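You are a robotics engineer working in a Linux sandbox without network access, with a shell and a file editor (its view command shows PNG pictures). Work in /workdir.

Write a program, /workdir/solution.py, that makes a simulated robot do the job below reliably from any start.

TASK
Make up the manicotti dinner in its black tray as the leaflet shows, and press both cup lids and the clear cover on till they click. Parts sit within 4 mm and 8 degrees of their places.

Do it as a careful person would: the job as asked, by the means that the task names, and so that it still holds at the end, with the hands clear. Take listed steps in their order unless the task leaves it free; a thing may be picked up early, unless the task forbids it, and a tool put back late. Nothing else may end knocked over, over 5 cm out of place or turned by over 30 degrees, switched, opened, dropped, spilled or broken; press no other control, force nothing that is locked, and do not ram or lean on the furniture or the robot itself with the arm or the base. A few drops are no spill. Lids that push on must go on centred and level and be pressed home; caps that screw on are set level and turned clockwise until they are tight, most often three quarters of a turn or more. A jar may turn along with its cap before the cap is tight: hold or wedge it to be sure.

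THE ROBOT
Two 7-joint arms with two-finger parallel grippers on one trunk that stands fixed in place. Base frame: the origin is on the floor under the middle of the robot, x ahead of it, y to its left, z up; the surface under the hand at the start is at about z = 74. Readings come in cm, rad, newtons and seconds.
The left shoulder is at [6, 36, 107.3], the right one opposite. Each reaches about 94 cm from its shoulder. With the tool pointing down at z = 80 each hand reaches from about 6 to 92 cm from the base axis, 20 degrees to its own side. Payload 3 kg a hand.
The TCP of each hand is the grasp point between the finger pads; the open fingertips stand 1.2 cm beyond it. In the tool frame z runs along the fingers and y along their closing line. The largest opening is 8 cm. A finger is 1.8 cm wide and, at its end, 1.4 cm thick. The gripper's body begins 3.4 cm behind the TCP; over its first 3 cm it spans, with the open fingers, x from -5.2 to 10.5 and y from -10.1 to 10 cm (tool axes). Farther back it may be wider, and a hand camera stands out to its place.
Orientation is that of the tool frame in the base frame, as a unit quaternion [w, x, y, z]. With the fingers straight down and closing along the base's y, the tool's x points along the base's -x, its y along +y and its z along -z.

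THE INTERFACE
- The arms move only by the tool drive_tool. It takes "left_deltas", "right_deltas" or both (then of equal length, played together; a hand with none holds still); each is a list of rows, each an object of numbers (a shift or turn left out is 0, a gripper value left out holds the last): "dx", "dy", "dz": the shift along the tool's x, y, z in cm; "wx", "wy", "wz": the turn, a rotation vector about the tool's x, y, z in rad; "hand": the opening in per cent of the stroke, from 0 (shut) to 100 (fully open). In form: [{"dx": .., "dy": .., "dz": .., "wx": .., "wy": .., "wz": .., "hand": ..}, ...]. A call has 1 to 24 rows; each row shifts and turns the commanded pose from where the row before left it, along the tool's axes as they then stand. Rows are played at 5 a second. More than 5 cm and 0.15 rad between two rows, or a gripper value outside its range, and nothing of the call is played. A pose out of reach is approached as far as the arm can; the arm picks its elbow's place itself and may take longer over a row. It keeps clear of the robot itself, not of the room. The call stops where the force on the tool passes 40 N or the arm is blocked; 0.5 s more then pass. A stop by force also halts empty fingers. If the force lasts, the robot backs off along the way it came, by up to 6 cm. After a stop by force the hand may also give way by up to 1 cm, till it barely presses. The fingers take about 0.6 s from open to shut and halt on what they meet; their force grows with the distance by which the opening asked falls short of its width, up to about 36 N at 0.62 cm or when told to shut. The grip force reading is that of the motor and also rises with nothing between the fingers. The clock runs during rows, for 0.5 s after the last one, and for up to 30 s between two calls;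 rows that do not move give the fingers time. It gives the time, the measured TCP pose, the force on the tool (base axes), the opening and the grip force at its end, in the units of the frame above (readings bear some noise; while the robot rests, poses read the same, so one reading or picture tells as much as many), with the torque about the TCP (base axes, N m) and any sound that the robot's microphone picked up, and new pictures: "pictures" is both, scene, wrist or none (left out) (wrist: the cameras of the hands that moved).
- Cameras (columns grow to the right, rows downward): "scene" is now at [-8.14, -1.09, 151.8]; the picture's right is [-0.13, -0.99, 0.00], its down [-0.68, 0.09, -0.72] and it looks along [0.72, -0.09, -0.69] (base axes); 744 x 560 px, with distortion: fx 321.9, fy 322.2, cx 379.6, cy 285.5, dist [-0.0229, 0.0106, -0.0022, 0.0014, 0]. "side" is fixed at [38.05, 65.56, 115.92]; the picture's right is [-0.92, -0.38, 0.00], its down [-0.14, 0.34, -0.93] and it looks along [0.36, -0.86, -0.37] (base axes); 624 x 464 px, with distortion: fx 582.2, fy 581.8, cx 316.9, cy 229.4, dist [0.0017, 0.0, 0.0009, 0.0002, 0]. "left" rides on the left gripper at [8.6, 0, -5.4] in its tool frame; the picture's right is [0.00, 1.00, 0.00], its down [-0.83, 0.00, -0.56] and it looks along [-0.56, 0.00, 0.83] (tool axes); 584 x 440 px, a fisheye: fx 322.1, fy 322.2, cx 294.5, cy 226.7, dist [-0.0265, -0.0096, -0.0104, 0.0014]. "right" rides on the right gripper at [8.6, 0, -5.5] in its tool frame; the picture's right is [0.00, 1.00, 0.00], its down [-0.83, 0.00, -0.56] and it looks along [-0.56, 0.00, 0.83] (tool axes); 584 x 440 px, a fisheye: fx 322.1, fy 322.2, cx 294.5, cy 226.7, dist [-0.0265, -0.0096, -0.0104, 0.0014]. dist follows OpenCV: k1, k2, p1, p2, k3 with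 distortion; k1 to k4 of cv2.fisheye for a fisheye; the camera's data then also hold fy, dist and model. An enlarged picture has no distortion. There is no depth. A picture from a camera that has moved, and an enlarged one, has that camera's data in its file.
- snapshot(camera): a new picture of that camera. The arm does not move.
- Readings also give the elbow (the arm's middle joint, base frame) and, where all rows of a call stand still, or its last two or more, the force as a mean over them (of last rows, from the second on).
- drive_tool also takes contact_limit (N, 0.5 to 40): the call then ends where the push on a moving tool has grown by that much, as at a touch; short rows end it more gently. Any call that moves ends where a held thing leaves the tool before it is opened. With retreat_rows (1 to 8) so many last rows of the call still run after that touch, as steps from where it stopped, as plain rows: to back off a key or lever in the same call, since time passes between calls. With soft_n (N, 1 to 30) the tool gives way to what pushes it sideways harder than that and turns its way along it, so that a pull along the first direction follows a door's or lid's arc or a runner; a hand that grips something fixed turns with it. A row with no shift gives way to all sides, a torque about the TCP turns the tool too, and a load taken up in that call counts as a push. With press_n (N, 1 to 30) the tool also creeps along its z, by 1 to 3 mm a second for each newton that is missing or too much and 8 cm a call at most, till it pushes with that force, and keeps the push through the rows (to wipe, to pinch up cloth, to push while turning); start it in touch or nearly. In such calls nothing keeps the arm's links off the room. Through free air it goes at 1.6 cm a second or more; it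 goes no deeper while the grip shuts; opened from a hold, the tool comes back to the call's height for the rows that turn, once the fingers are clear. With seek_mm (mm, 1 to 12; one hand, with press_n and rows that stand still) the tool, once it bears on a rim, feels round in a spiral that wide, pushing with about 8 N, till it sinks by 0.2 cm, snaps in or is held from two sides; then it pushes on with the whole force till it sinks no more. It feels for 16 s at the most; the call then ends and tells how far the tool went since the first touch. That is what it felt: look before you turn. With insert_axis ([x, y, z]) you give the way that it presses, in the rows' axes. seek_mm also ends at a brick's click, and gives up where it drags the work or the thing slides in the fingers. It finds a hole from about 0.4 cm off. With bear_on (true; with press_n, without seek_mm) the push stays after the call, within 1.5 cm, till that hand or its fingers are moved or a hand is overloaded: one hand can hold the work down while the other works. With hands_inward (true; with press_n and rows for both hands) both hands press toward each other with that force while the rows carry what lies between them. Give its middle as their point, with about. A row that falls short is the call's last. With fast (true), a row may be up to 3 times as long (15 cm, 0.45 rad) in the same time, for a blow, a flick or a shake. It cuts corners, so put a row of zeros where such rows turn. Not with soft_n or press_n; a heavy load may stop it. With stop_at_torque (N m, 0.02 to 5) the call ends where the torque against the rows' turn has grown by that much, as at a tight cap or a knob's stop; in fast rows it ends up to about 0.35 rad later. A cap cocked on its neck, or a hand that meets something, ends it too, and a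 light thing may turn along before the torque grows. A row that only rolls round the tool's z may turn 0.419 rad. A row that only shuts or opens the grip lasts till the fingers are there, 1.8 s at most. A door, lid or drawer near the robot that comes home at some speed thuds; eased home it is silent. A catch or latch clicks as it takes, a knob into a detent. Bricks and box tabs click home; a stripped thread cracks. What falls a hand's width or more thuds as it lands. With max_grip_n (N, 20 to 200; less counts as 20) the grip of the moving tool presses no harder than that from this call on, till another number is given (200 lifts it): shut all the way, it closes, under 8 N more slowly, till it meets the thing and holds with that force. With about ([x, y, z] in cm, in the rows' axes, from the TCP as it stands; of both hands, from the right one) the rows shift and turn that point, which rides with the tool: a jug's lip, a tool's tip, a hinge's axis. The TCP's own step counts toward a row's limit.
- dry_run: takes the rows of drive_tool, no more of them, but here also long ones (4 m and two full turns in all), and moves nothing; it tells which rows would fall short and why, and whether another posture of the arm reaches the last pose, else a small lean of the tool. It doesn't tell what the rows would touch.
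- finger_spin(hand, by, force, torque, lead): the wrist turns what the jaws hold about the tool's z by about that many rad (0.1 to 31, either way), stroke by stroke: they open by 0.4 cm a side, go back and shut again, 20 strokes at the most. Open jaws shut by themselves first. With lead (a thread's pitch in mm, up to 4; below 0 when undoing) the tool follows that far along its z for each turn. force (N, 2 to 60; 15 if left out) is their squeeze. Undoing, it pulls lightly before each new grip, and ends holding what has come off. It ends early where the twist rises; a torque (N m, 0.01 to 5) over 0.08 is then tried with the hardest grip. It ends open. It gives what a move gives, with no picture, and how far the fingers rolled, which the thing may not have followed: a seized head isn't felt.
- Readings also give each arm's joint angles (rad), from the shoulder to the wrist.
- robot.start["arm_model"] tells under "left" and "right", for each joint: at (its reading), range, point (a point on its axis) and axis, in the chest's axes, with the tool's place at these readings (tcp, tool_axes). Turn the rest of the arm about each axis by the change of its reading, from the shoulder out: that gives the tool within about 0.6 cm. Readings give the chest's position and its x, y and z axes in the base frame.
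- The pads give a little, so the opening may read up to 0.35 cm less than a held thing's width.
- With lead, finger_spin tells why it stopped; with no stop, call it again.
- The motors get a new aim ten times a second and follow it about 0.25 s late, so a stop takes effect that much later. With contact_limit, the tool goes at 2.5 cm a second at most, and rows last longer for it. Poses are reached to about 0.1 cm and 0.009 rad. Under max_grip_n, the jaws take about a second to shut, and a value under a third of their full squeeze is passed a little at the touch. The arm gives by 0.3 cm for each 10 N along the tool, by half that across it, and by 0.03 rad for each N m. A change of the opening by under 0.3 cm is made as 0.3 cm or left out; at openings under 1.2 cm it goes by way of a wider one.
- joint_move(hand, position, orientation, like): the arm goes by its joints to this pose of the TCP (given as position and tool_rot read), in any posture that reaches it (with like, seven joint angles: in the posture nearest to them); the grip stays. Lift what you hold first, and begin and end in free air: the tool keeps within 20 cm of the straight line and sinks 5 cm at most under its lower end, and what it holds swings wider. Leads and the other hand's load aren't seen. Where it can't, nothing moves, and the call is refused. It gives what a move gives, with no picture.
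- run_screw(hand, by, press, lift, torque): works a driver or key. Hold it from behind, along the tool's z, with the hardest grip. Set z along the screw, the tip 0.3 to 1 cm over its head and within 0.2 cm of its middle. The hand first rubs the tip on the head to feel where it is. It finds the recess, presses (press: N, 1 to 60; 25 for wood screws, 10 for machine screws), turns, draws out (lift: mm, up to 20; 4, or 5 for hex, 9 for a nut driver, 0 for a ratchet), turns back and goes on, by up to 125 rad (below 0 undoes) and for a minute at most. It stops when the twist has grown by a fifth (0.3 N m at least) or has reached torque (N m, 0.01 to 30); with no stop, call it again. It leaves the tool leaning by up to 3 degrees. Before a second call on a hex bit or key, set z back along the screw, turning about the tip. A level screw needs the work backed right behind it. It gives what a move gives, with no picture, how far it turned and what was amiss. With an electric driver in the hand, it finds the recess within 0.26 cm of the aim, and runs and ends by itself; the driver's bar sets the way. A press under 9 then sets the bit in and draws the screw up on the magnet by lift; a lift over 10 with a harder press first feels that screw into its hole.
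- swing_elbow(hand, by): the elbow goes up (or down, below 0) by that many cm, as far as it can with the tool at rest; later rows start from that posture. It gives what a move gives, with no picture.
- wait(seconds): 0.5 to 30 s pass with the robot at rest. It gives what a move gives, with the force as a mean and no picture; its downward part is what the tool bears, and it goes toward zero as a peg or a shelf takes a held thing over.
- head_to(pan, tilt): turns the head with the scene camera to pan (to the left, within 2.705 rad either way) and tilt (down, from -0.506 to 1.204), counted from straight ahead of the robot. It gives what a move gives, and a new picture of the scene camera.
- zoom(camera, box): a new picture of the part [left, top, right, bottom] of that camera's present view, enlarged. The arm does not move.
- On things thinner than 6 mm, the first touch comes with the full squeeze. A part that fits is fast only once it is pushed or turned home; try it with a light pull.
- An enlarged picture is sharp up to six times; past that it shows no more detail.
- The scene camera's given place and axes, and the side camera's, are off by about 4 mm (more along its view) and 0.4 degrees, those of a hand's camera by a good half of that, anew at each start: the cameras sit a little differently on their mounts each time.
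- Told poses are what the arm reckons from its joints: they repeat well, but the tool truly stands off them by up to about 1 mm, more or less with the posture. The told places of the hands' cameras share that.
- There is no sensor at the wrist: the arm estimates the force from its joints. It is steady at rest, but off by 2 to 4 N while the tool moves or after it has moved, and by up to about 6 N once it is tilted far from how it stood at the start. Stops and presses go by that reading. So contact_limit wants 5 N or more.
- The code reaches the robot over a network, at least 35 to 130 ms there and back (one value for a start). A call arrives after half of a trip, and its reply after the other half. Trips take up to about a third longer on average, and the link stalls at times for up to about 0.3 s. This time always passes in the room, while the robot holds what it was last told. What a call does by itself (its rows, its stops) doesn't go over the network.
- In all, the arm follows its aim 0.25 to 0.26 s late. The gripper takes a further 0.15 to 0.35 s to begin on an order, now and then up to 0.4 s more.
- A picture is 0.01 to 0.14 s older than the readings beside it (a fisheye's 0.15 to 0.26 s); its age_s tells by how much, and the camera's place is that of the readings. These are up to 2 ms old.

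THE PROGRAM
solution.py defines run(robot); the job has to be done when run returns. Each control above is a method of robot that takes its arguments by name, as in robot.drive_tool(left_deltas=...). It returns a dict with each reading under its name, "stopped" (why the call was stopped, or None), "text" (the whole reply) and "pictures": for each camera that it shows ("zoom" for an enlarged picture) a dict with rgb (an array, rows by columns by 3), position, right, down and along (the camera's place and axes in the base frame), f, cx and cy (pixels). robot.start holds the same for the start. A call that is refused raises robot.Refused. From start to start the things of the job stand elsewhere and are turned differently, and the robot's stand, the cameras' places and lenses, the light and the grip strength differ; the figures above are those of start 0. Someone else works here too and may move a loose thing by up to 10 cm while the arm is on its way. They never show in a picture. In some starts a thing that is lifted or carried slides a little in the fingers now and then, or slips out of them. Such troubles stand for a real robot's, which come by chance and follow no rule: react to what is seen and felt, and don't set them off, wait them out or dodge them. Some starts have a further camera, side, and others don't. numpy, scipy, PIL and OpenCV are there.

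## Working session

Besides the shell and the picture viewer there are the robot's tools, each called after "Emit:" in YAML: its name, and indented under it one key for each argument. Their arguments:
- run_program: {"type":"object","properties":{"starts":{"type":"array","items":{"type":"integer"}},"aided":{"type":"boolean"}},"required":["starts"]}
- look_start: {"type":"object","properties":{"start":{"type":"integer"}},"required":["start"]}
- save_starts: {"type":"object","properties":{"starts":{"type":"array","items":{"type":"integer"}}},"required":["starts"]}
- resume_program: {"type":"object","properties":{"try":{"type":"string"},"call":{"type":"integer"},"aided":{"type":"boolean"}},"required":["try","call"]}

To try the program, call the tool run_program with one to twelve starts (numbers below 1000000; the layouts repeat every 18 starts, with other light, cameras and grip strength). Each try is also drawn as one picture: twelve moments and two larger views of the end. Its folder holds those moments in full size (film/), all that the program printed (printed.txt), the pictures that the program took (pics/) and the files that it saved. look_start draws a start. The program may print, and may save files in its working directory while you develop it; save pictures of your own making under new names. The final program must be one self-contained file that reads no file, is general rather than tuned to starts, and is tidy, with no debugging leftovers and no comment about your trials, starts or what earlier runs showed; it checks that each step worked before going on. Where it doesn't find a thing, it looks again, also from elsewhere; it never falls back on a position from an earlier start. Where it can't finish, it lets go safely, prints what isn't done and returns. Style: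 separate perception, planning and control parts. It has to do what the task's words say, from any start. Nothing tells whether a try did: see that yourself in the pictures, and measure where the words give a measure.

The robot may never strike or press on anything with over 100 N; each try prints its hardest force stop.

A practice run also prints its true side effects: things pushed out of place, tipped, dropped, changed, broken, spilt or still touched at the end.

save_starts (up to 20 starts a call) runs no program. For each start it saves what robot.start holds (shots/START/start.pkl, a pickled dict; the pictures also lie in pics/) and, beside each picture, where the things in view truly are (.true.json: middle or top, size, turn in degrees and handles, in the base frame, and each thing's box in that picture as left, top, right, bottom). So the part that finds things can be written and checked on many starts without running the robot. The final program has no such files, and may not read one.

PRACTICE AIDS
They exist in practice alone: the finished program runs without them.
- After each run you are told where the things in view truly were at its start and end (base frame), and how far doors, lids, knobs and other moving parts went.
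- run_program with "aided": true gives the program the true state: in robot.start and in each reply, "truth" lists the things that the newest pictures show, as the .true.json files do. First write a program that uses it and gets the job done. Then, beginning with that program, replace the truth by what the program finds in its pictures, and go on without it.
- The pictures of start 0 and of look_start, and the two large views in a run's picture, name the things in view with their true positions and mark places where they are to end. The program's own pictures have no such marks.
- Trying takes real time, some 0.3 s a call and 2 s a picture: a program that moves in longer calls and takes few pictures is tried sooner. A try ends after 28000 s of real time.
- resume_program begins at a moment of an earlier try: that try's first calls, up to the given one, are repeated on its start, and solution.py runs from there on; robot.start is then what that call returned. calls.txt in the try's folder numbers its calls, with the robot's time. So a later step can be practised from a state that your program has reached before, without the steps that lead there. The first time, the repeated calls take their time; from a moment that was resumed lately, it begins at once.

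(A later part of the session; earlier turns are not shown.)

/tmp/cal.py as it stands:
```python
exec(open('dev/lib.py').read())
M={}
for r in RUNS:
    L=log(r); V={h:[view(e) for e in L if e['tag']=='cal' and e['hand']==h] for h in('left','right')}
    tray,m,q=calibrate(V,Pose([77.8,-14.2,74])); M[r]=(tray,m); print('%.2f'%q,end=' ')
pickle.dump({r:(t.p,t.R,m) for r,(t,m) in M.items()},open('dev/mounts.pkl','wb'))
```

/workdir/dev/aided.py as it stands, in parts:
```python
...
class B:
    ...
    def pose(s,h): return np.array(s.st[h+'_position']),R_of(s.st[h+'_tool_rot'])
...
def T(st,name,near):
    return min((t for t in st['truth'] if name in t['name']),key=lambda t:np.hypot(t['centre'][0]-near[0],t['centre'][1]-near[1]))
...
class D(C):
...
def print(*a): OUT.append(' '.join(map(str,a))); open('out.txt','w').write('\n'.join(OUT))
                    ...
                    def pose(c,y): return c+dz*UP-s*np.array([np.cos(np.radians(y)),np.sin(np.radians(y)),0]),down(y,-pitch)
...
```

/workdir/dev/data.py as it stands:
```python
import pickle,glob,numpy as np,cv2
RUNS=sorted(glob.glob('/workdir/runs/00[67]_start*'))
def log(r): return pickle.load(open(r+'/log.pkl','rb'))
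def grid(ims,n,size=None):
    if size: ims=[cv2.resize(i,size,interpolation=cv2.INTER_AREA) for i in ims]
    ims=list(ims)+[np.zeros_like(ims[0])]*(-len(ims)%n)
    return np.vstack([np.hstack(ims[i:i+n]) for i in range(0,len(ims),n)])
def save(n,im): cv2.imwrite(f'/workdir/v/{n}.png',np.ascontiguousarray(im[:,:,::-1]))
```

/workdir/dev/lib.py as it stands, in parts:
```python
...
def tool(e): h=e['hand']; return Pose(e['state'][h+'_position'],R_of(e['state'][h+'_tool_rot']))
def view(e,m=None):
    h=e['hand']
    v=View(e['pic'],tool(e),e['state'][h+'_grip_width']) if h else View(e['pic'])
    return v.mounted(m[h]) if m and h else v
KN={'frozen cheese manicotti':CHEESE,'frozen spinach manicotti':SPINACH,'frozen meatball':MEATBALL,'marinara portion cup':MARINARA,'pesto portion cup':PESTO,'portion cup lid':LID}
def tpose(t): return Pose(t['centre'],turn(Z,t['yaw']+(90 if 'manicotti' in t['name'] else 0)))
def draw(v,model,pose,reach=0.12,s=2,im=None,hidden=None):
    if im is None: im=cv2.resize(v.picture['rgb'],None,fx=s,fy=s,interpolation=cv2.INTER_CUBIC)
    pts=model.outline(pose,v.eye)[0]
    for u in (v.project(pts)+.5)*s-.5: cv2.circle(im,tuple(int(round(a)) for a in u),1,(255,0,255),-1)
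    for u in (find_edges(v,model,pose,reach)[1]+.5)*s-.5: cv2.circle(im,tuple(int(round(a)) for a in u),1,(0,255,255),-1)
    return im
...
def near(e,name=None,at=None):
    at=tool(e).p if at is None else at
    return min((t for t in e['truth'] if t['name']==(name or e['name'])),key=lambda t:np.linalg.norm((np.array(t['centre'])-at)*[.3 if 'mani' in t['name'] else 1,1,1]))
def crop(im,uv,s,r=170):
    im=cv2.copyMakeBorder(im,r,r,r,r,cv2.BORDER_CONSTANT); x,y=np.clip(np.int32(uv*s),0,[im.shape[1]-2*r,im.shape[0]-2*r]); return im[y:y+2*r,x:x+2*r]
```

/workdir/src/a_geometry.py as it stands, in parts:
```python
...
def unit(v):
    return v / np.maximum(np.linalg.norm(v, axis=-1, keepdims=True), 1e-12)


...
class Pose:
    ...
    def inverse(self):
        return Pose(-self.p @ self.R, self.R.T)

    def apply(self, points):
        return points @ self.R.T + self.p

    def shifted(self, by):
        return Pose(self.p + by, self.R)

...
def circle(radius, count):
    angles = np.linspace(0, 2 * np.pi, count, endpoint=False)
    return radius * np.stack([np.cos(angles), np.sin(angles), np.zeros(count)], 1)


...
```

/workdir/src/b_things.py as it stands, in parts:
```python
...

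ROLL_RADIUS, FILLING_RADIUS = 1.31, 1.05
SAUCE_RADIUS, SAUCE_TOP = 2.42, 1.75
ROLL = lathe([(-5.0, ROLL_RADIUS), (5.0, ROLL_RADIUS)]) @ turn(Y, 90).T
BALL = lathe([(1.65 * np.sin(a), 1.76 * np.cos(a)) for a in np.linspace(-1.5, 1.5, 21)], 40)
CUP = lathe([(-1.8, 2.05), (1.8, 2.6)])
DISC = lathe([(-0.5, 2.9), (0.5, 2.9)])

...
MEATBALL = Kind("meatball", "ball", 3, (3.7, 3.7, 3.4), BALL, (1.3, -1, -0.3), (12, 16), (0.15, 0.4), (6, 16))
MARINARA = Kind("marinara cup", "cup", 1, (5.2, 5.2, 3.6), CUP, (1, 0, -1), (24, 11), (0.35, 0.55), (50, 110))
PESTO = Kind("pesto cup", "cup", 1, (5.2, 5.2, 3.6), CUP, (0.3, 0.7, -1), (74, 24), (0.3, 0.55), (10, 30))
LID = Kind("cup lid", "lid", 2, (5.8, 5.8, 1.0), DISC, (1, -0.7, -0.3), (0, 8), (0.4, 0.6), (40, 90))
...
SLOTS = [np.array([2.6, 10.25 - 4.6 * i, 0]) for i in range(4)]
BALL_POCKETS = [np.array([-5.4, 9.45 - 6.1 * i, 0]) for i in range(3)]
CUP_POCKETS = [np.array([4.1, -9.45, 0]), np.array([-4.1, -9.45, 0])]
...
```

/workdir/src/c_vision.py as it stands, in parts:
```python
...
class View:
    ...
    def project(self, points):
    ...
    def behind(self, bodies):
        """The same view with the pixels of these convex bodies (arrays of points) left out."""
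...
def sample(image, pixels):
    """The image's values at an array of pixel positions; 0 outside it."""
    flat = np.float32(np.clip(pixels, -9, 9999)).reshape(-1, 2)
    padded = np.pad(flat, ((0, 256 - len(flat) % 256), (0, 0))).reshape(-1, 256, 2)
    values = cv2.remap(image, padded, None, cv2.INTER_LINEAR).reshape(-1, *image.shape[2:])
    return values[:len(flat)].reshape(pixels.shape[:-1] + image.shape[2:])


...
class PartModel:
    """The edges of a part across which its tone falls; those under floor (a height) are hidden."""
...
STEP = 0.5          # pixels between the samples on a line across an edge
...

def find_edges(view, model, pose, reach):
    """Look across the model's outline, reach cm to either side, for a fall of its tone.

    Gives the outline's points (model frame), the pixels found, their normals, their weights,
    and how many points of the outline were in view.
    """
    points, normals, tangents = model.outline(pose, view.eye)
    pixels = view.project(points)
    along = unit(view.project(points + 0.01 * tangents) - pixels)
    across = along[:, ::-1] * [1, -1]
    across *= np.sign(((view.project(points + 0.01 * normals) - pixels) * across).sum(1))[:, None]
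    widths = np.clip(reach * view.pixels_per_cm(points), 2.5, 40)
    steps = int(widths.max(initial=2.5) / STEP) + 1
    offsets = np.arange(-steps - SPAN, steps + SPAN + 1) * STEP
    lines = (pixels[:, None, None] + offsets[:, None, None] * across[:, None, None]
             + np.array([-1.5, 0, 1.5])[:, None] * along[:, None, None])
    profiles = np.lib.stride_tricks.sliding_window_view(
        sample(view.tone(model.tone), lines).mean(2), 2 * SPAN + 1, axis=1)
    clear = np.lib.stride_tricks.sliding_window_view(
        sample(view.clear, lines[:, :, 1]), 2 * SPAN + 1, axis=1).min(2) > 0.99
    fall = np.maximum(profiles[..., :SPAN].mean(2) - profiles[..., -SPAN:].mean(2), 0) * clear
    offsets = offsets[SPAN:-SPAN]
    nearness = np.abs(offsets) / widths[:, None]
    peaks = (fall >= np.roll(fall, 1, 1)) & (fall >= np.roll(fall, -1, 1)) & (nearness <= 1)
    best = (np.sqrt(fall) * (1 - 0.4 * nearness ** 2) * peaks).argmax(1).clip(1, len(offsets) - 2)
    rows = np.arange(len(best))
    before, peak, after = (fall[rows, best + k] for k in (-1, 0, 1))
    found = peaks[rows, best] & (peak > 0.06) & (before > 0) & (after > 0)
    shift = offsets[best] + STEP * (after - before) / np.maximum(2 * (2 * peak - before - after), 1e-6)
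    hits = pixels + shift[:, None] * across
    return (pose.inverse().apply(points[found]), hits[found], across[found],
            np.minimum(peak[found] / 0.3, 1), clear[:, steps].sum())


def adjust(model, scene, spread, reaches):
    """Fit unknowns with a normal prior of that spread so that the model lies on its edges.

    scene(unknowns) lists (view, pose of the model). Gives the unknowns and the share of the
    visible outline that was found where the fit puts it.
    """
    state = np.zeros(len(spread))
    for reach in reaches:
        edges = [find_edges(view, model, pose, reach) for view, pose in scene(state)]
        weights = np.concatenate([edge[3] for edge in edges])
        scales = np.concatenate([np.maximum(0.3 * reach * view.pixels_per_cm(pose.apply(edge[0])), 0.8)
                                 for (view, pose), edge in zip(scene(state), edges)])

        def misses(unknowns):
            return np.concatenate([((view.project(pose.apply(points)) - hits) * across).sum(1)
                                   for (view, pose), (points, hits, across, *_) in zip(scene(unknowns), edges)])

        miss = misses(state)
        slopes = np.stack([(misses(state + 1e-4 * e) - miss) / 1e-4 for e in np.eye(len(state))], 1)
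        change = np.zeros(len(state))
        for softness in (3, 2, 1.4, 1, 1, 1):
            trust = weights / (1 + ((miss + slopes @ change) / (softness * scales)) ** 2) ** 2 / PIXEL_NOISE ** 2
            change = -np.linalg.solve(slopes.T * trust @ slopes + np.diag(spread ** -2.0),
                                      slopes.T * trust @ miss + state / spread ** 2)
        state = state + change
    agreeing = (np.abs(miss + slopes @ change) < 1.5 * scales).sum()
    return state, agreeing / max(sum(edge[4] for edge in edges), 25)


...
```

View /workdir/v/b.png

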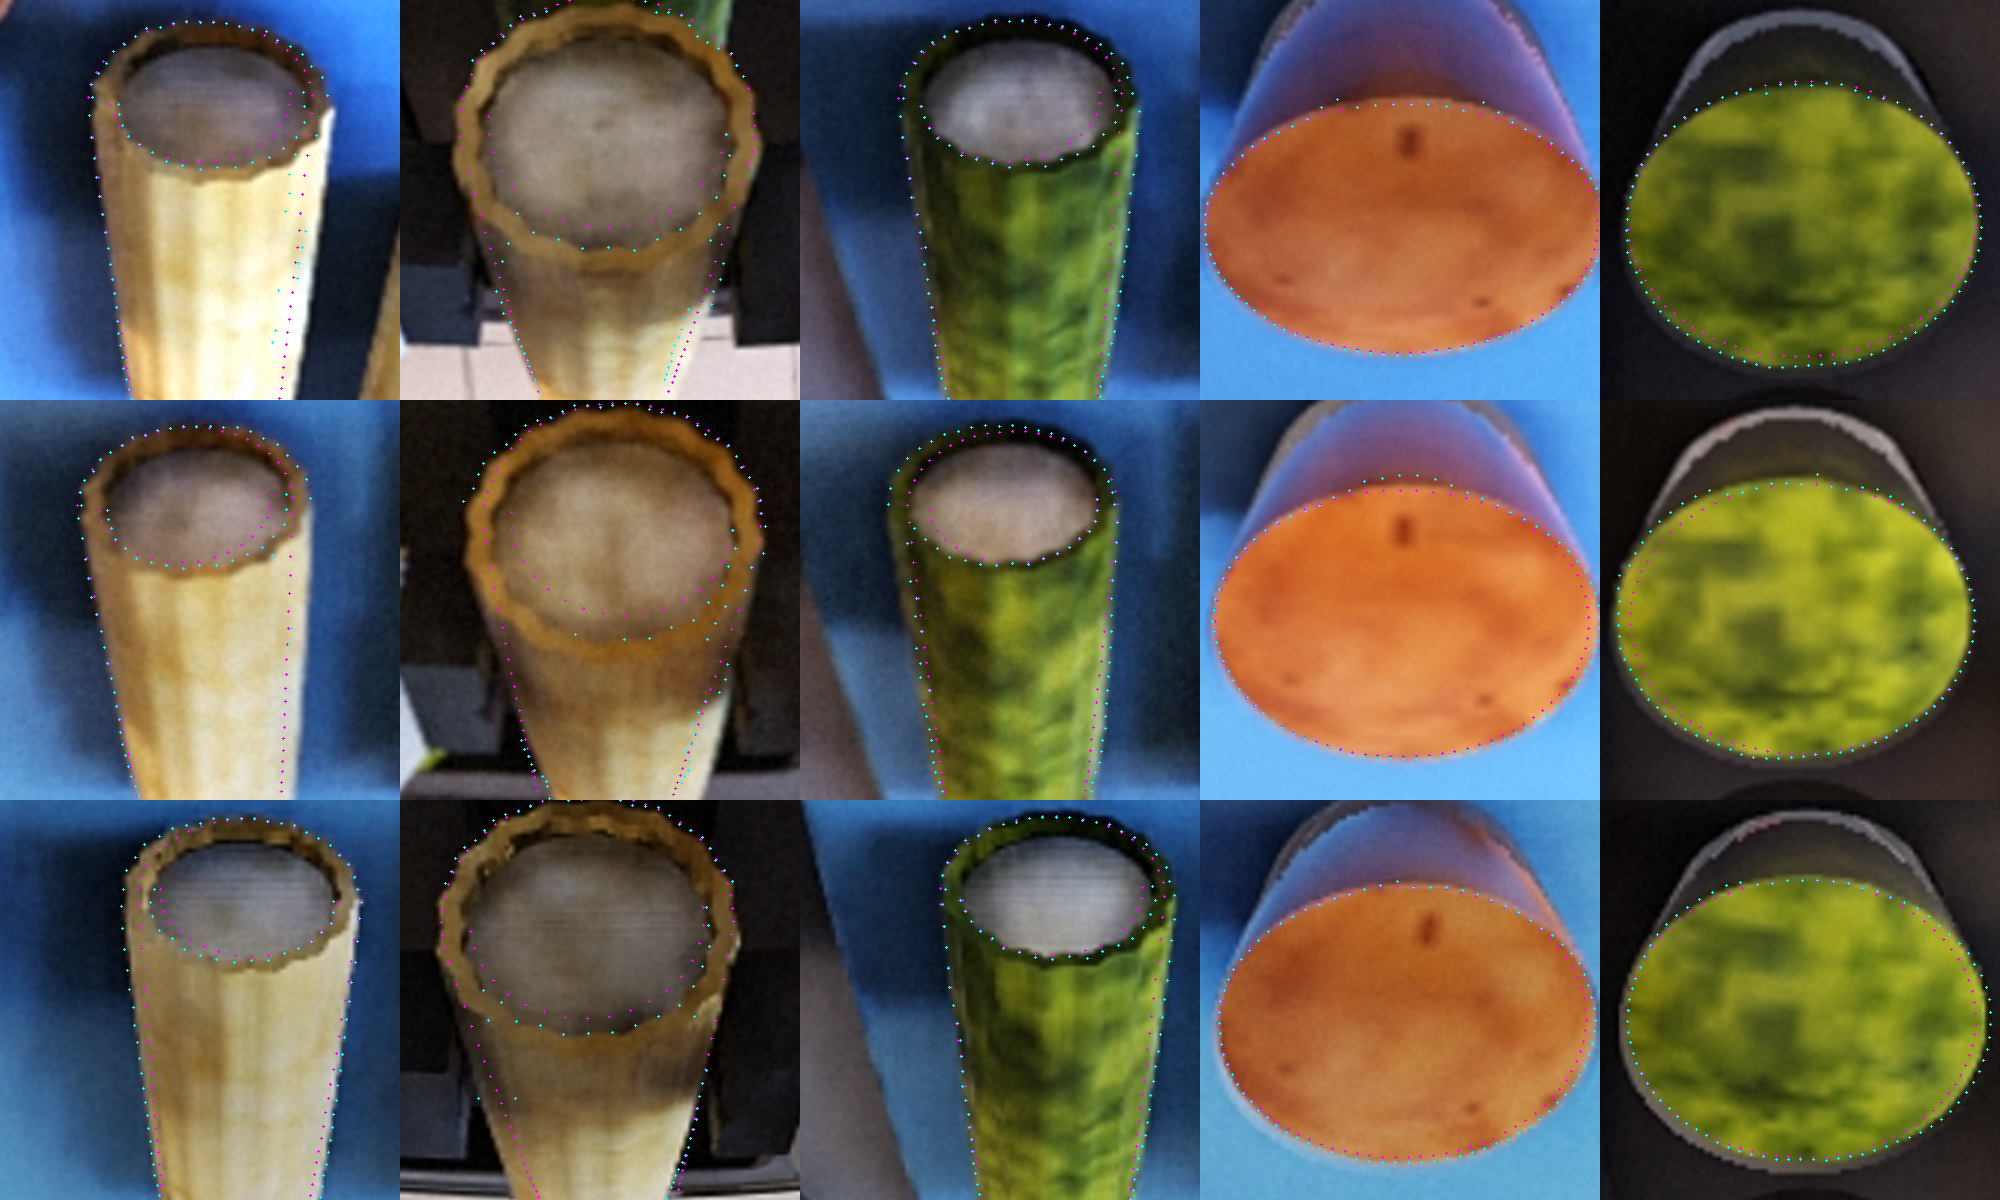

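```bash
cd /workdir && export OPENBLAS_NUM_THREADS=1 && sed -i 's/ROLL_RADIUS, FILLING_RADIUS = 1.31, 1.05/ROLL_RADIUS, FILLING_RADIUS = 1.43, 1.17/; s/SAUCE_RADIUS, SAUCE_TOP = 2.42, 1.75/SAUCE_RADIUS, SAUCE_TOP = 2.46, 1.8/' src/b_things.py && cat > /tmp/shape.py <<'E'
exec(open('dev/lib.py').read())
from collections import defaultdict
A=defaultdict(lambda:np.zeros((4,4))); Bv=defaultdict(lambda:np.zeros(4))
for r in RUNS:
    L=log(r); tray,m=MOUNT[r]
    for i,e in enumerate(L):
        if e['tag'] not in('look1','look2','gripped','held','placed') or e['name'] not in KN: continue
        k=KN[e['name']]; t=near(e); P=tpose(t); v=view(e,m)
        if t['tilt']>1 and k.form!='roll': continue
        if k.form=='roll' and e['tag']!='held': P.p[2]=76.55 if P.p[2]>76.2 else 75.75
        others=[tpose(o).apply(KN[o['name']].skin) for o in e['truth'] if o is not t and o['name'] in KN and np.linalg.norm(o['centre']-v.eye)<np.linalg.norm(P.p-v.eye)]
        v=v.behind(others); md=PartModel(k,75.3 if P.p[2]<76.3 and k.form!='lid' and P.p[1]<0 else 0)
        f,q=fit(md,[v],P,[.3,.3,.1,.002,.002,.1 if k.form=='roll' else 1e-4],(0.3,0.2,0.12))
        pts,hits,ac,w,_=find_edges(v,md,f,0.15)
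        base=v.project(f.apply(pts)); d=((hits-base)*ac).sum(1)
        g=lambda D:((v.project(f.apply(pts+0.01*D))-base)*ac).sum(1)/0.01
        if k.form=='roll':
            rad=pts*[0,1,1]; inner=(np.linalg.norm(rad,axis=1)<1.3)[:,None]; rad=unit(rad)
            S=[g(rad*~inner*(pts[:,:1]<-4.99)),g(rad*~inner*(pts[:,:1]>=-4.99)),g(rad*inner),g(X*(pts[:,:1]>4.99))]
        elif k.form=='lid': rad=unit(pts*[1,1,0]); up=pts[:,2:]>0; S=[g(rad*up),g(rad*~up),g(Z*up),g(Z*~up)]
        else: rad=unit(pts*[1,1,0]); S=[g(rad),g(Z*(pts[:,2:]/1.65 if k.form=='ball' else 0)),g(Z+0*pts),0*d]
        J=np.stack(S+[g(X+0*pts),g(Y+0*pts),g(Z+0*pts),g(np.cross(Z,pts))],1); W=w/(1+(d/1.5)**2)
        H=J.T*W@J/4; b=J.T*W@d/4; off=f.R.T@(P.p-f.p); pr=np.array([.12,.12,.05,.1])**-2
        H[4:,4:]+=np.diag(pr); b[4:7]+=pr[:3]*off
        Hi=np.linalg.inv(H[4:,4:])
        for key in (k.name,(k.name,e['tag'])):
            A[key]+=H[:4,:4]-H[:4,4:]@Hi@H[4:,:4]; Bv[key]+=b[:4]-H[:4,4:]@Hi@b[4:]
for k in sorted(A,key=str): print(k,np.linalg.solve(A[k]+np.eye(4)*10,Bv[k]))
E
timeout 300 python /tmp/shape.py
```

```text
('cheese manicotti', 'gripped') [-0.012 -0.002 -0.027  0.006]
('cheese manicotti', 'held') [-0.001  0.011 -0.007 -0.135]
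('cheese manicotti', 'look1') [-0.036  0.018 -0.054  0.035]
('cheese manicotti', 'look2') [-0.027  0.018 -0.04   0.037]
('cheese manicotti', 'placed') [ 0.007  0.032 -0.045  0.046]
('cup lid', 'gripped') [0.005 0.031 0.009 0.062]
('cup lid', 'held') [-0.019  0.062  0.013  0.045]
('cup lid', 'look1') [ 0.046  0.023 -0.104  0.079]
('cup lid', 'look2') [ 0.033  0.024 -0.013  0.106]
('cup lid', 'placed') [0.06  0.076 0.004 0.123]
('marinara cup', 'gripped') [-0.048  0.    -0.113  0.   ]
('marinara cup', 'held') [-0.046  0.    -0.117  0.   ]
('marinara cup', 'look1') [ 0.052  0.    -0.132  0.   ]
('marinara cup', 'look2') [ 0.056  0.    -0.088  0.   ]
('marinara cup', 'placed') [ 0.084  0.    -0.168  0.   ]
('meatball', 'gripped') [-0.01   0.042  0.038  0.   ]
('meatball', 'held') [-0.022  0.01   0.021  0.   ]
('meatball', 'look1') [-0.022  0.019  0.131  0.   ]
('meatball', 'look2') [-0.011  0.035  0.108  0.   ]
('meatball', 'placed') [ 0.012  0.025 -0.079  0.   ]
('pesto cup', 'gripped') [-0.062  0.    -0.143  0.   ]
('pesto cup', 'held') [-0.032  0.    -0.118  0.   ]
('pesto cup', 'look1') [ 0.023  0.    -0.151  0.   ]
('pesto cup', 'look2') [ 0.044  0.    -0.186  0.   ]
('pesto cup', 'placed') [ 0.102  0.    -0.207  0.   ]
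('spinach manicotti', 'gripped') [-0.036 -0.029 -0.009 -0.011]
('spinach manicotti', 'held') [-0.037 -0.011  0.004 -0.346]
('spinach manicotti', 'look1') [-0.052 -0.02  -0.012  0.064]
('spinach manicotti', 'look2') [-0.052 -0.016 -0.011  0.043]
('spinach manicotti', 'placed') [-0.028  0.014 -0.011  0.072]
cheese manicotti [-0.009  0.015 -0.021  0.033]
cup lid [ 0.03   0.03  -0.002  0.089]
marinara cup [ 0.046  0.    -0.157  0.   ]
meatball [-0.009  0.027  0.05   0.   ]
pesto cup [ 0.038  0.    -0.195  0.   ]
spinach manicotti [-0.04  -0.014 -0.005  0.045]
```

```bash
cd /workdir && export OPENBLAS_NUM_THREADS=1 && sed -i 's/ROLL_RADIUS, FILLING_RADIUS = 1.43, 1.17/ROLL_RADIUS, FILLING_RADIUS = 1.41, 1.16/; s/SAUCE_RADIUS, SAUCE_TOP = 2.46, 1.8/SAUCE_RADIUS, SAUCE_TOP = 2.44, 1.65/; s/(1.65 \* np.sin(a), 1.76/(1.67 * np.sin(a), 1.76/; s/DISC = lathe(\[(-0.5, 2.9), (0.5, 2.9)\])/DISC = lathe([(-0.42, 2.9), (0.5, 2.9)])/' src/b_things.py && python - <<'E'
s=open('src/c_vision.py').read()
a=s.index('    before, peak, after ='); b=s.index('def adjust(')
s=s[:a]+'''    found = peaks[rows, best] & (fall[rows, best] > 0.06) & clear[rows, best - 1] & clear[rows, best + 1]
    hits = halfway(view, (pixels + offsets[best, None] * across)[found], across[found], along[found])
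    return (pose.inverse().apply(points[found]), hits, across[found],
            np.minimum(fall[rows, best][found] / 0.3, 1), clear[:, steps].sum())


'''+s[b:]
s=s.replace('''def find_edges(''','''def lines_across(pixels, across, along, offsets):
    """Pixel positions on three close lines across an edge at each of its pixels."""
    return (pixels[:, None, None] + offsets[:, None, None] * across[:, None, None]
            + np.array([-1.5, 0, 1.5])[:, None] * along[:, None, None])


def halfway(view, pixels, across, along):
    """Move edge pixels to where the colour is halfway between that of the two sides."""
    offsets = np.arange(-2.75, 3, STEP)
    colours = sample(view.rgb, lines_across(pixels, across, along, offsets)).mean(2)
    inner, outer = colours[:, :2].mean(1), colours[:, -2:].mean(1)
    share = np.einsum("ijc,ic->ij", colours - outer[:, None], inner - outer)
    share /= ((inner - outer) ** 2).sum(1)[:, None] + 1e-6
    return pixels + np.clip(STEP * (share.clip(0, 1) - 0.5).sum(1), -1.5, 1.5)[:, None] * across


def find_edges(''')
s=s.replace('''    lines = (pixels[:, None, None] + offsets[:, None, None] * across[:, None, None]
             + np.array([-1.5, 0, 1.5])[:, None] * along[:, None, None])
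    profiles''','''    lines = lines_across(pixels, across, along, offsets)
    profiles''')
open('src/c_vision.py','w').write(s)
E
python /tmp/cal.py; timeout 300 python /tmp/shape.py | grep -v -E 'look1|gripped' & sed -i 's/^print(\[round.*//; s/; print(\[round.*//' /tmp/ev.py; timeout 300 python /tmp/ev.py | grep -v look1 > /tmp/ev.txt; wait; cat /tmp/ev.txt
```

```text
0.92 0.89 0.92 0.96 0.93 0.95 0.83 0.89 0.86 0.85 0.84 0.95 0.92 0.88 ('cheese manicotti', 'held') [-0.02   0.006 -0.005 -0.122]
('cheese manicotti', 'look2') [-0.036  0.011 -0.023  0.033]
('cheese manicotti', 'placed') [-0.009  0.01  -0.037 -0.01 ]
('cup lid', 'held') [-0.008  0.045 -0.027 -0.048]
('cup lid', 'look2') [ 0.011  0.002 -0.033 -0.039]
('cup lid', 'placed') [ 0.049  0.043 -0.064 -0.041]
('marinara cup', 'held') [-0.029  0.     0.011  0.   ]
('marinara cup', 'look2') [0.071 0.    0.035 0.   ]
('marinara cup', 'placed') [ 0.099  0.    -0.044  0.   ]
('meatball', 'held') [-0.019  0.005  0.001  0.   ]
('meatball', 'look2') [-0.007  0.007  0.112  0.   ]
('meatball', 'placed') [ 0.011  0.007 -0.046  0.   ]
('pesto cup', 'held') [-0.015  0.     0.008  0.   ]
('pesto cup', 'look2') [ 0.074  0.    -0.033  0.   ]
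('pesto cup', 'placed') [ 0.101  0.    -0.065  0.   ]
('spinach manicotti', 'held') [-0.037 -0.013 -0.013 -0.29 ]
('spinach manicotti', 'look2') [-0.046 -0.007 -0.025  0.038]
('spinach manicotti', 'placed') [-0.025  0.001 -0.029  0.043]
cheese manicotti [-0.023  0.006 -0.012  0.008]
cup lid [ 0.014  0.013 -0.03  -0.028]
marinara cup [ 0.055  0.    -0.035  0.   ]
meatball [-0.003  0.009  0.041  0.   ]
pesto cup [ 0.059  0.    -0.062  0.   ]
spinach manicotti [-0.038 -0.01  -0.018  0.027]
cheese ma gripped  79 mean [ 0.03 -0.01 -0.12  0.12 -0.06  0.22  0.86] sd [0.11 0.06 0.41 0.11 0.06 0.46] max [0.38 0.14 1.3 ] minq 0.53
cheese ma held     76 mean [ 0.08 -0.   -0.1   0.1  -0.    0.26  0.84] sd [0.11 0.05 0.36 0.11 0.06 0.3 ] max [0.36 0.15 0.86] minq 0.59
cheese ma look2    79 mean [0.03 0.   0.05 0.   0.03 0.05 0.84] sd [0.18 0.09 1.7  0.2  0.14 0.59] max [ 0.96  0.27 14.8 ] minq 0.40
cheese ma placed   76 mean [-0.03 -0.01  0.11 -0.03 -0.01 -0.07  0.86] sd [0.1  0.06 2.1  0.13 0.1  0.49] max [ 0.32  0.15 17.97] minq 0.55
cup lid   gripped  33 mean [-0.06  0.03  0.   -0.05 -0.01  0.34  0.96] sd [0.09 0.07 0.   0.08 0.05 0.18] max [0.29 0.18 0.  ] minq 0.78
cup lid   held     28 mean [-0.09  0.01  0.   -0.11 -0.02  1.26  0.81] sd [0.1  0.07 0.   0.08 0.1  1.26] max [0.39 0.14 0.  ] minq 0.53
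cup lid   look2    33 mean [-0.03  0.04  0.   -0.02 -0.01  0.41  0.94] sd [0.09 0.11 0.   0.08 0.1  0.19] max [0.32 0.32 0.  ] minq 0.58
cup lid   placed   28 mean [-0.08 -0.    0.   -0.14  0.12  0.61  0.9 ] sd [0.09 0.06 0.   0.09 0.1  0.27] max [0.36 0.13 0.  ] minq 0.63
marinara  gripped  21 mean [ 0.07 -0.02  0.    0.19 -0.08  0.46  0.91] sd [0.16 0.09 0.   0.18 0.07 0.26] max [0.41 0.2  0.  ] minq 0.50
marinara  held     21 mean [ 0.05 -0.01  0.    0.17 -0.08  0.65  0.84] sd [0.19 0.08 0.   0.2  0.07 0.31] max [0.53 0.14 0.  ] minq 0.42
marinara  look2    22 mean [-0.03 -0.09  0.   -0.27  0.33  0.59  0.48] sd [0.13 0.23 0.   0.14 0.15 0.3 ] max [0.36 1.05 0.  ] minq 0.03
marinara  placed   21 mean [-0.14 -0.03  0.   -0.36  0.4   0.8   0.45] sd [0.09 0.1  0.   0.11 0.13 0.47] max [0.39 0.21 0.  ] minq 0.33
meatball  gripped  45 mean [ 0.04  0.02  0.   -0.02  0.04  1.25  0.79] sd [0.13 0.07 0.   0.14 0.1  0.85] max [0.39 0.17 0.  ] minq 0.40
meatball  held     38 mean [ 0.03  0.01  0.    0.06 -0.03  0.83  0.68] sd [0.15 0.06 0.   0.16 0.09 0.66] max [0.44 0.15 0.  ] minq 0.36
meatball  look2    49 mean [0.1  0.03 0.   0.01 0.1  1.02 0.78] sd [0.13 0.1  0.   0.1  0.14 0.55] max [0.34 0.24 0.  ] minq 0.54
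meatball  placed   17 mean [-0.04  0.03  0.   -0.09  0.06  0.5   0.73] sd [0.13 0.08 0.   0.14 0.15 0.26] max [0.35 0.21 0.  ] minq 0.53
pesto cup gripped  13 mean [ 0.03  0.    0.    0.14 -0.09  0.47  0.93] sd [0.11 0.07 0.   0.19 0.09 0.3 ] max [0.23 0.14 0.  ] minq 0.76
pesto cup held     12 mean [ 0.03  0.01  0.    0.11 -0.06  0.52  0.96] sd [0.13 0.07 0.   0.2  0.08 0.25] max [0.28 0.15 0.  ] minq 0.82
pesto cup look2    14 mean [-0.13  0.02  0.   -0.31  0.25  0.36  0.53] sd [0.12 0.22 0.   0.11 0.14 0.23] max [0.39 0.78 0.  ] minq 0.09
pesto cup placed   13 mean [-0.15 -0.01  0.   -0.39  0.42  0.63  0.42] sd [0.08 0.1  0.   0.14 0.11 0.36] max [0.36 0.23 0.  ] minq 0.30
spinach m gripped  88 mean [ 0.06 -0.01 -0.14  0.25 -0.11  0.59  0.8 ] sd [0.12 0.07 0.51 0.11 0.09 0.69] max [0.33 0.2  1.21] minq 0.50
spinach m held     49 mean [ 0.08 -0.   -0.1   0.17 -0.08 -0.03  0.81] sd [0.1  0.07 0.55 0.11 0.1  0.42] max [0.34 0.2  1.19] minq 0.46
spinach m look2    89 mean [ 0.08  0.01 -0.1   0.19 -0.07  0.67  0.79] sd [0.14 0.09 0.53 0.21 0.18 0.58] max [0.46 0.33 1.88] minq 0.44
spinach m placed   49 mean [-0.03  0.01 -0.11  0.09 -0.08  0.48  0.87] sd [0.12 0.06 0.4  0.17 0.12 0.41] max [0.33 0.14 0.96] minq 0.44
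```

View /workdir/v/b.png

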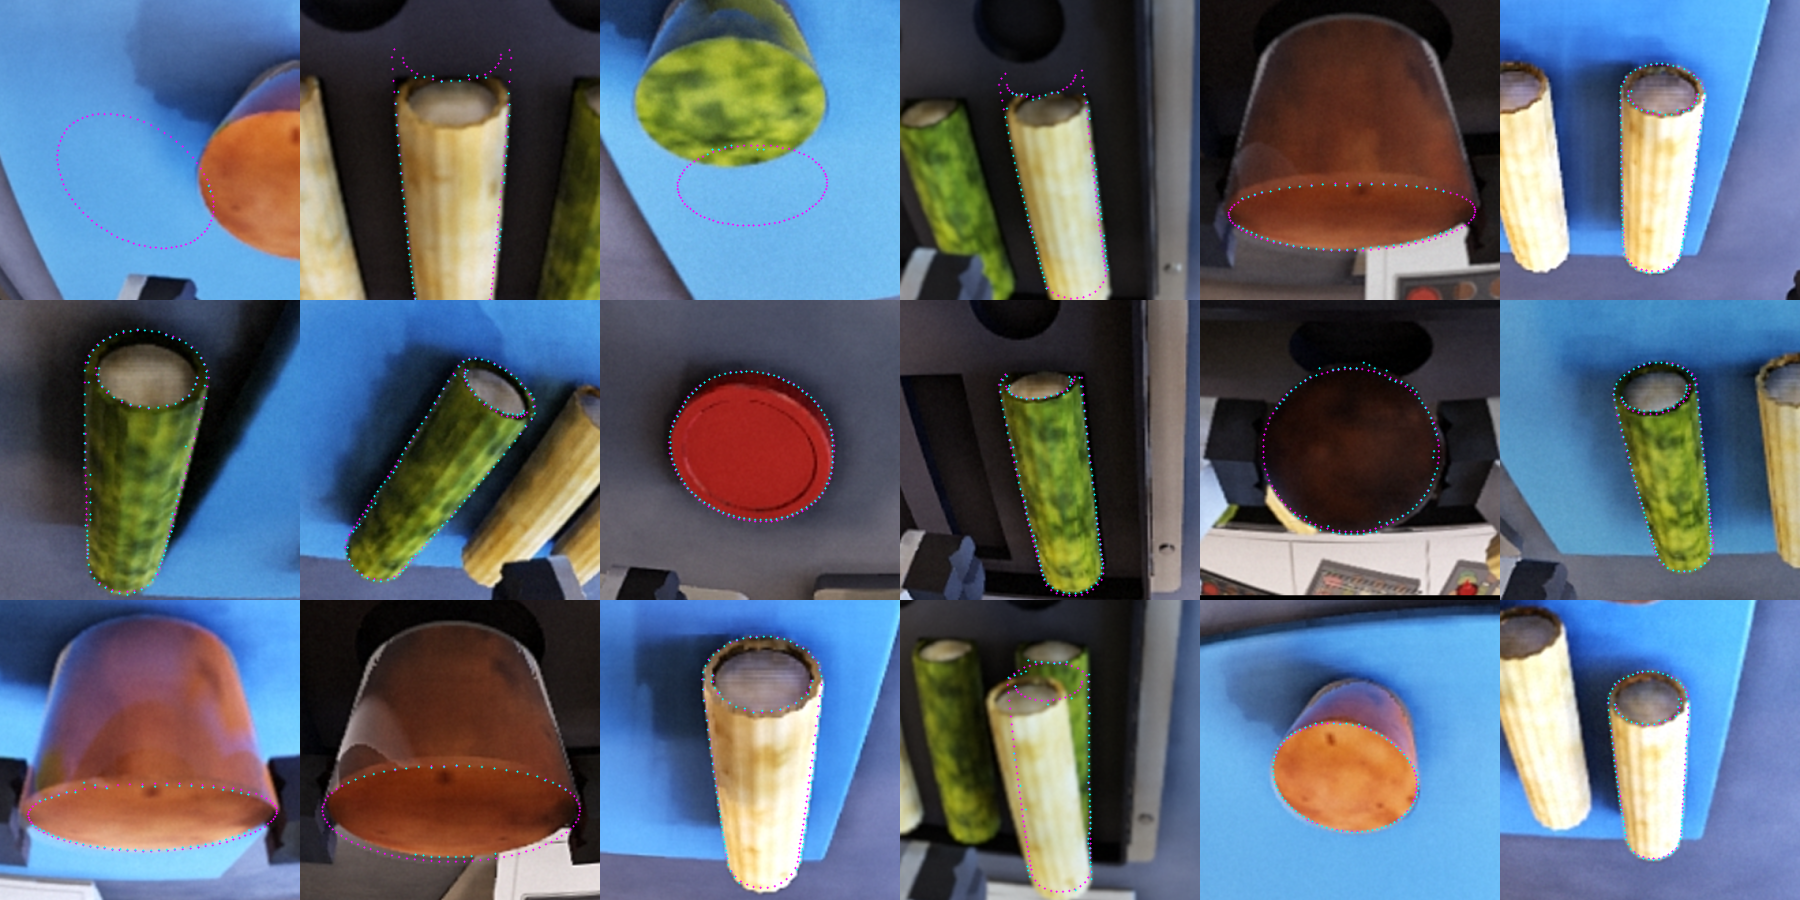

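```bash
cd /workdir && export OPENBLAS_NUM_THREADS=1 && sed -i 's/ROLL_RADIUS, FILLING_RADIUS = 1.41, 1.16/ROLL_RADIUS, FILLING_RADIUS = 1.395, 1.145/; s/SAUCE_RADIUS, SAUCE_TOP = 2.44, 1.65/SAUCE_RADIUS, SAUCE_TOP = 2.53, 1.6/; s/DISC = lathe(\[(-0.42, 2.9), (0.5, 2.9)\])/DISC = lathe([(-0.46, 2.91), (0.47, 2.91)])/; s/CUP, (1, 0, -1)/CUP, (1.3, 0.3, -1)/; s/CUP, (0.3, 0.7, -1)/CUP, (0.5, 0.9, -1)/' src/b_things.py && cat > /tmp/rel.py <<'E'
exec(open('dev/lib.py').read())
from collections import defaultdict
E=defaultdict(list); ims=[]
for r in RUNS:
    L=log(r); tray,m=MOUNT[r]; last={}
    for i,e in enumerate(L):
        if e['tag'] not in('look2','gripped','held','placed') or e['name'] not in KN: continue
        k=KN[e['name']]; t=near(e); P=tpose(t); v0=view(e,m); T=tool(e)
        if t['tilt']>1 and k.form!='roll': last={}; continue
        if k.form=='roll' and e['tag']!='held': P.p[2]=76.55 if P.p[2]>76.2 else 75.75
        bodies=[(o,tpose(o).apply(KN[o['name']].skin)) for o in e['truth'] if o['name'] in KN]
        v=v0.behind([b for o,b in bodies if o is not t and np.linalg.norm(o['centre']-v0.eye)<np.linalg.norm(P.p-v0.eye)]); md=PartModel(k,75.3 if P.p[2]<76.3 and k.form!='lid' and P.p[1]<0 else 0)
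        yw=.1 if k.form=='roll' else 1e-4
        if e['tag']!='held':
            f,q=fit(md,[v],P,[1,1,.03,.002,.002,yw],(0.5,0.3,0.2,0.12)); last[e['tag']]=f,T,P
            if e['tag']=='gripped' and 'look2' in last:
                a=last['look2']; E[k.form,'look2-gripped'].append(T.R.T@((a[0].p-a[2].p)-(f.p-P.p))); 
                E[k.form,'lateral in grip'].append(T.inverse().apply(f.p if k.form!='roll' else f.p+f.R[:,0]*((T.p-f.p)@f.R[:,0]))*[0,1,0])
            if e['tag']=='placed' and k.form!='lid' and P.p[1]<0:
                tr,qt=fit(TRAY,[v0.behind([b for o,b in bodies])],tray,[.2,.2,.03,1e-4,1e-4,.005],(0.4,0.25,0.12))
                loc=tr.inverse().apply(f.p); c=min(SLOTS+BALL_POCKETS+CUP_POCKETS,key=lambda c:np.linalg.norm(c-loc)); E[k.form,'placed-tray'].append([*(loc-c)[:2],qt])
        elif 'gripped' in last:
            g,Tg,Pg=last['gripped']; guess=T@Tg.inverse()@g
            f,q=fit(md,[v],guess,[.3,.05,.4,.005,.08,.02],(0.5,0.3,0.2,0.12),T.R)
            E[k.form,'held-gripped'].append([*(T.R.T@(f.p-guess.p)-(T.inverse().apply(P.p)-Tg.inverse().apply(Pg.p))),np.degrees(Rotation.from_matrix(T.R.T@f.R@guess.R.T@T.R).as_rotvec()[1])])
            vt=v0.behind([b for o,b in bodies]); tr,qt=fit(TRAY,[vt],tray,[.2,.2,.03,1e-4,1e-4,.005],(0.4,0.25,0.12))
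            E[k.form,'tray in held'].append([*(tr.p-tray.p)[:2],tr.yaw-tray.yaw,qt])
            if k.form=='cup' and len(ims)<12: ims.append(crop(draw(v,md,f),v.project(f.p),2,190).copy())
for k in sorted(E):
    a=np.array(E[k]); print(k,len(a),'med',np.median(a,0).round(2),'mad',(1.48*np.median(abs(a-np.median(a,0)),0)).round(2),'p95',np.percentile(abs(a),95,0).round(2),'max',abs(a).max(0).round(2))
save('b',grid(ims,6,(300,300)))
E
timeout 300 python /tmp/rel.py
```

```text
('ball', 'held-gripped') 38 med [-0.01 -0.01  0.04  0.03] mad [0.14 0.05 0.08 0.4 ] p95 [0.23 0.09 0.18 0.58] max [0.37 0.1  0.21 0.7 ]
('ball', 'lateral in grip') 45 med [0.   0.01 0.  ] mad [0.   0.07 0.  ] p95 [0.   0.14 0.  ] max [0.   0.16 0.  ]
('ball', 'look2-gripped') 45 med [-0.06 -0.01  0.01] mad [0.16 0.07 0.02] p95 [0.34 0.16 0.08] max [0.42 0.21 0.11]
('ball', 'placed-tray') 17 med [0.02 0.01 0.88] mad [0.04 0.08 0.14] p95 [0.1  0.12 1.  ] max [0.12 0.18 1.  ]
('ball', 'tray in held') 38 med [ 0.09  0.06 -0.03  0.86] mad [0.08 0.06 0.06 0.16] p95 [0.2  0.14 0.13 0.99] max [0.22 0.26 0.18 1.02]
('cup', 'held-gripped') 33 med [-0.09  0.02  0.11  0.35] mad [0.08 0.04 0.08 0.35] p95 [0.21 0.09 0.22 1.57] max [0.28 0.12 0.24 1.81]
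('cup', 'lateral in grip') 34 med [ 0.   -0.05  0.  ] mad [0.   0.06 0.  ] p95 [0.   0.17 0.  ] max [0.   0.21 0.  ]
('cup', 'look2-gripped') 34 med [ 0.15  0.02 -0.02] mad [0.07 0.11 0.02] p95 [0.23 0.19 0.05] max [0.42 0.26 0.13]
('cup', 'placed-tray') 27 med [0.01 0.04 0.82] mad [0.1  0.06 0.11] p95 [0.26 0.12 1.  ] max [0.27 0.19 1.  ]
('cup', 'tray in held') 33 med [ 0.08 -0.01  0.04  0.81] mad [0.11 0.08 0.06 0.18] p95 [0.21 0.2  0.14 0.98] max [0.34 0.27 0.28 1.  ]
('lid', 'held-gripped') 28 med [ 0.06 -0.01  0.01  0.74] mad [0.09 0.04 0.1  0.93] p95 [0.15 0.07 0.13 2.62] max [0.21 0.08 0.17 5.24]
('lid', 'lateral in grip') 33 med [0.   0.03 0.  ] mad [0.   0.05 0.  ] p95 [0.   0.12 0.  ] max [0.   0.37 0.  ]
('lid', 'look2-gripped') 33 med [-0.02  0.01  0.01] mad [0.06 0.09 0.01] p95 [0.13 0.14 0.03] max [0.22 0.23 0.03]
('lid', 'tray in held') 28 med [-0.05 -0.03  0.01  0.72] mad [0.16 0.06 0.06 0.2 ] p95 [0.24 0.15 0.12 0.88] max [0.28 0.19 0.2  0.94]
('roll', 'held-gripped') 125 med [-0.02 -0.    0.07 -0.02] mad [0.14 0.05 0.19 0.85] p95 [0.49 0.1  2.03 9.54] max [0.65 0.13 2.2  9.94]
('roll', 'lateral in grip') 167 med [ 0. -0.  0.] mad [0.   0.07 0.  ] p95 [0.  0.2 0. ] max [0.   0.31 0.  ]
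('roll', 'look2-gripped') 167 med [ 0.    0.02 -0.  ] mad [0.14 0.11 0.01] p95 [0.38 0.35 0.04] max [0.88 0.74 0.12]
('roll', 'placed-tray') 125 med [-0.05 -0.05  0.93] mad [0.13 0.11 0.05] p95 [0.52 0.33 1.  ] max [0.68 1.06 1.01]
('roll', 'tray in held') 125 med [ 0.04  0.05 -0.03  0.95] mad [0.11 0.09 0.09 0.04] p95 [0.21 0.17 0.19 1.  ] max [0.33 0.22 0.28 1.01]
```

View /workdir/v/b.png

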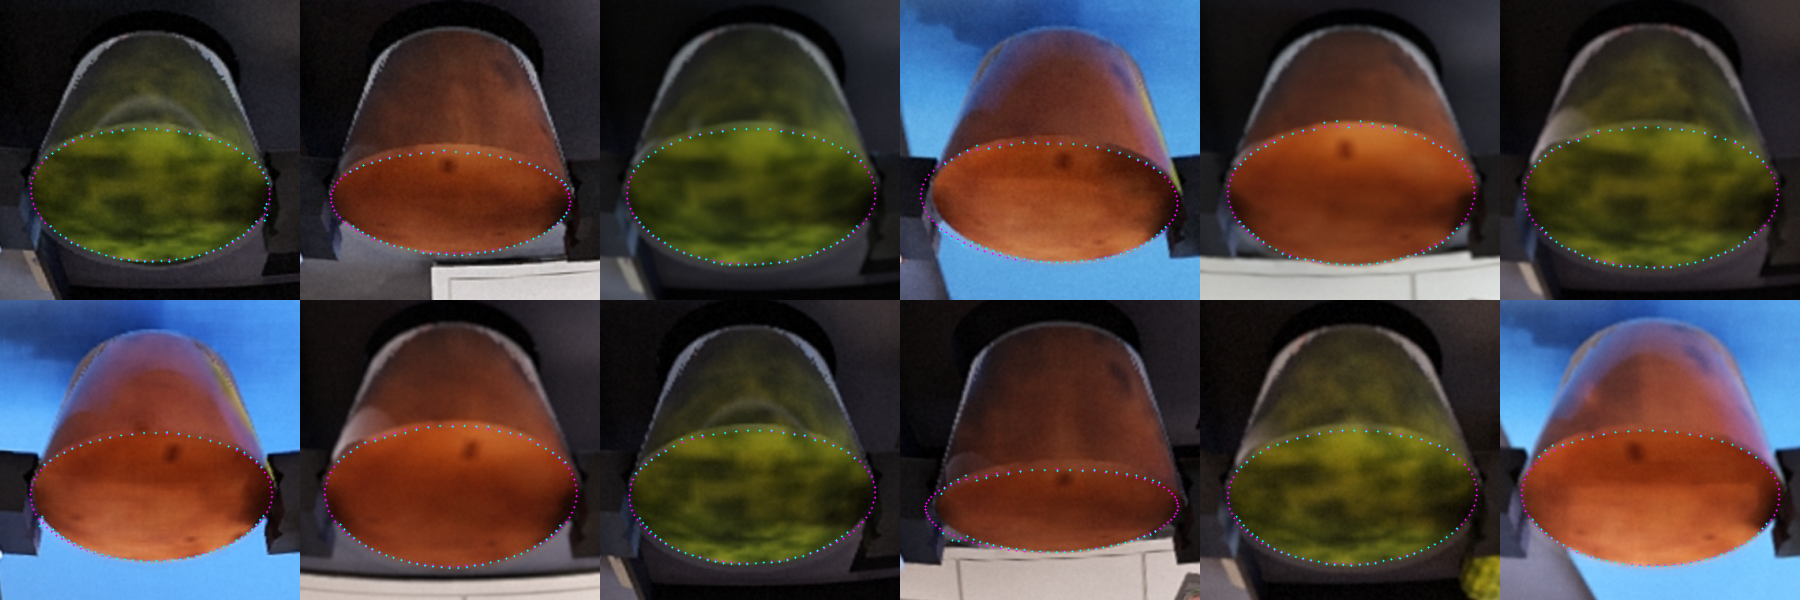

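```bash
cd /workdir && cat > /tmp/a.py <<'E'
exec(open('dev/lib.py').read())
ims=[]
def box(im,v,P,hx,hy,z,c,s=1.6):
    q=np.array([[hx,hy,z],[hx,-hy,z],[-hx,-hy,z],[-hx,hy,z]])
    for i in range(4):
        for u in (v.project(P.apply(np.linspace(q[i],q[i-1],40 if hx>5 else 14)))+.5)*s-.5: cv2.circle(im,tuple(int(round(a)) for a in u),1,c,-1)
for r in [RUNS[i] for i in (3,9)]:
    L=log(r); tray,m=MOUNT[r]
    for tag in ('look1','held'):
        e=[e for e in L if e['tag']==tag and 'cover' in e['name']][0]; v=view(e,m); t=near(e); P=tpose(t).shifted(-2.62*Z)
        im=cv2.resize(v.picture['rgb'],None,fx=1.6,fy=1.6,interpolation=cv2.INTER_CUBIC)
        box(im,v,P,14.15,9.4,0.7,(255,0,0)); box(im,v,P,3.5,.9,5.25,(0,0,255)); box(im,v,P,3.5,.9,3.8,(0,255,0))
        ims.append(im)
save('b',grid(ims,2))
E
python /tmp/a.py
```

```text
(no output)
```

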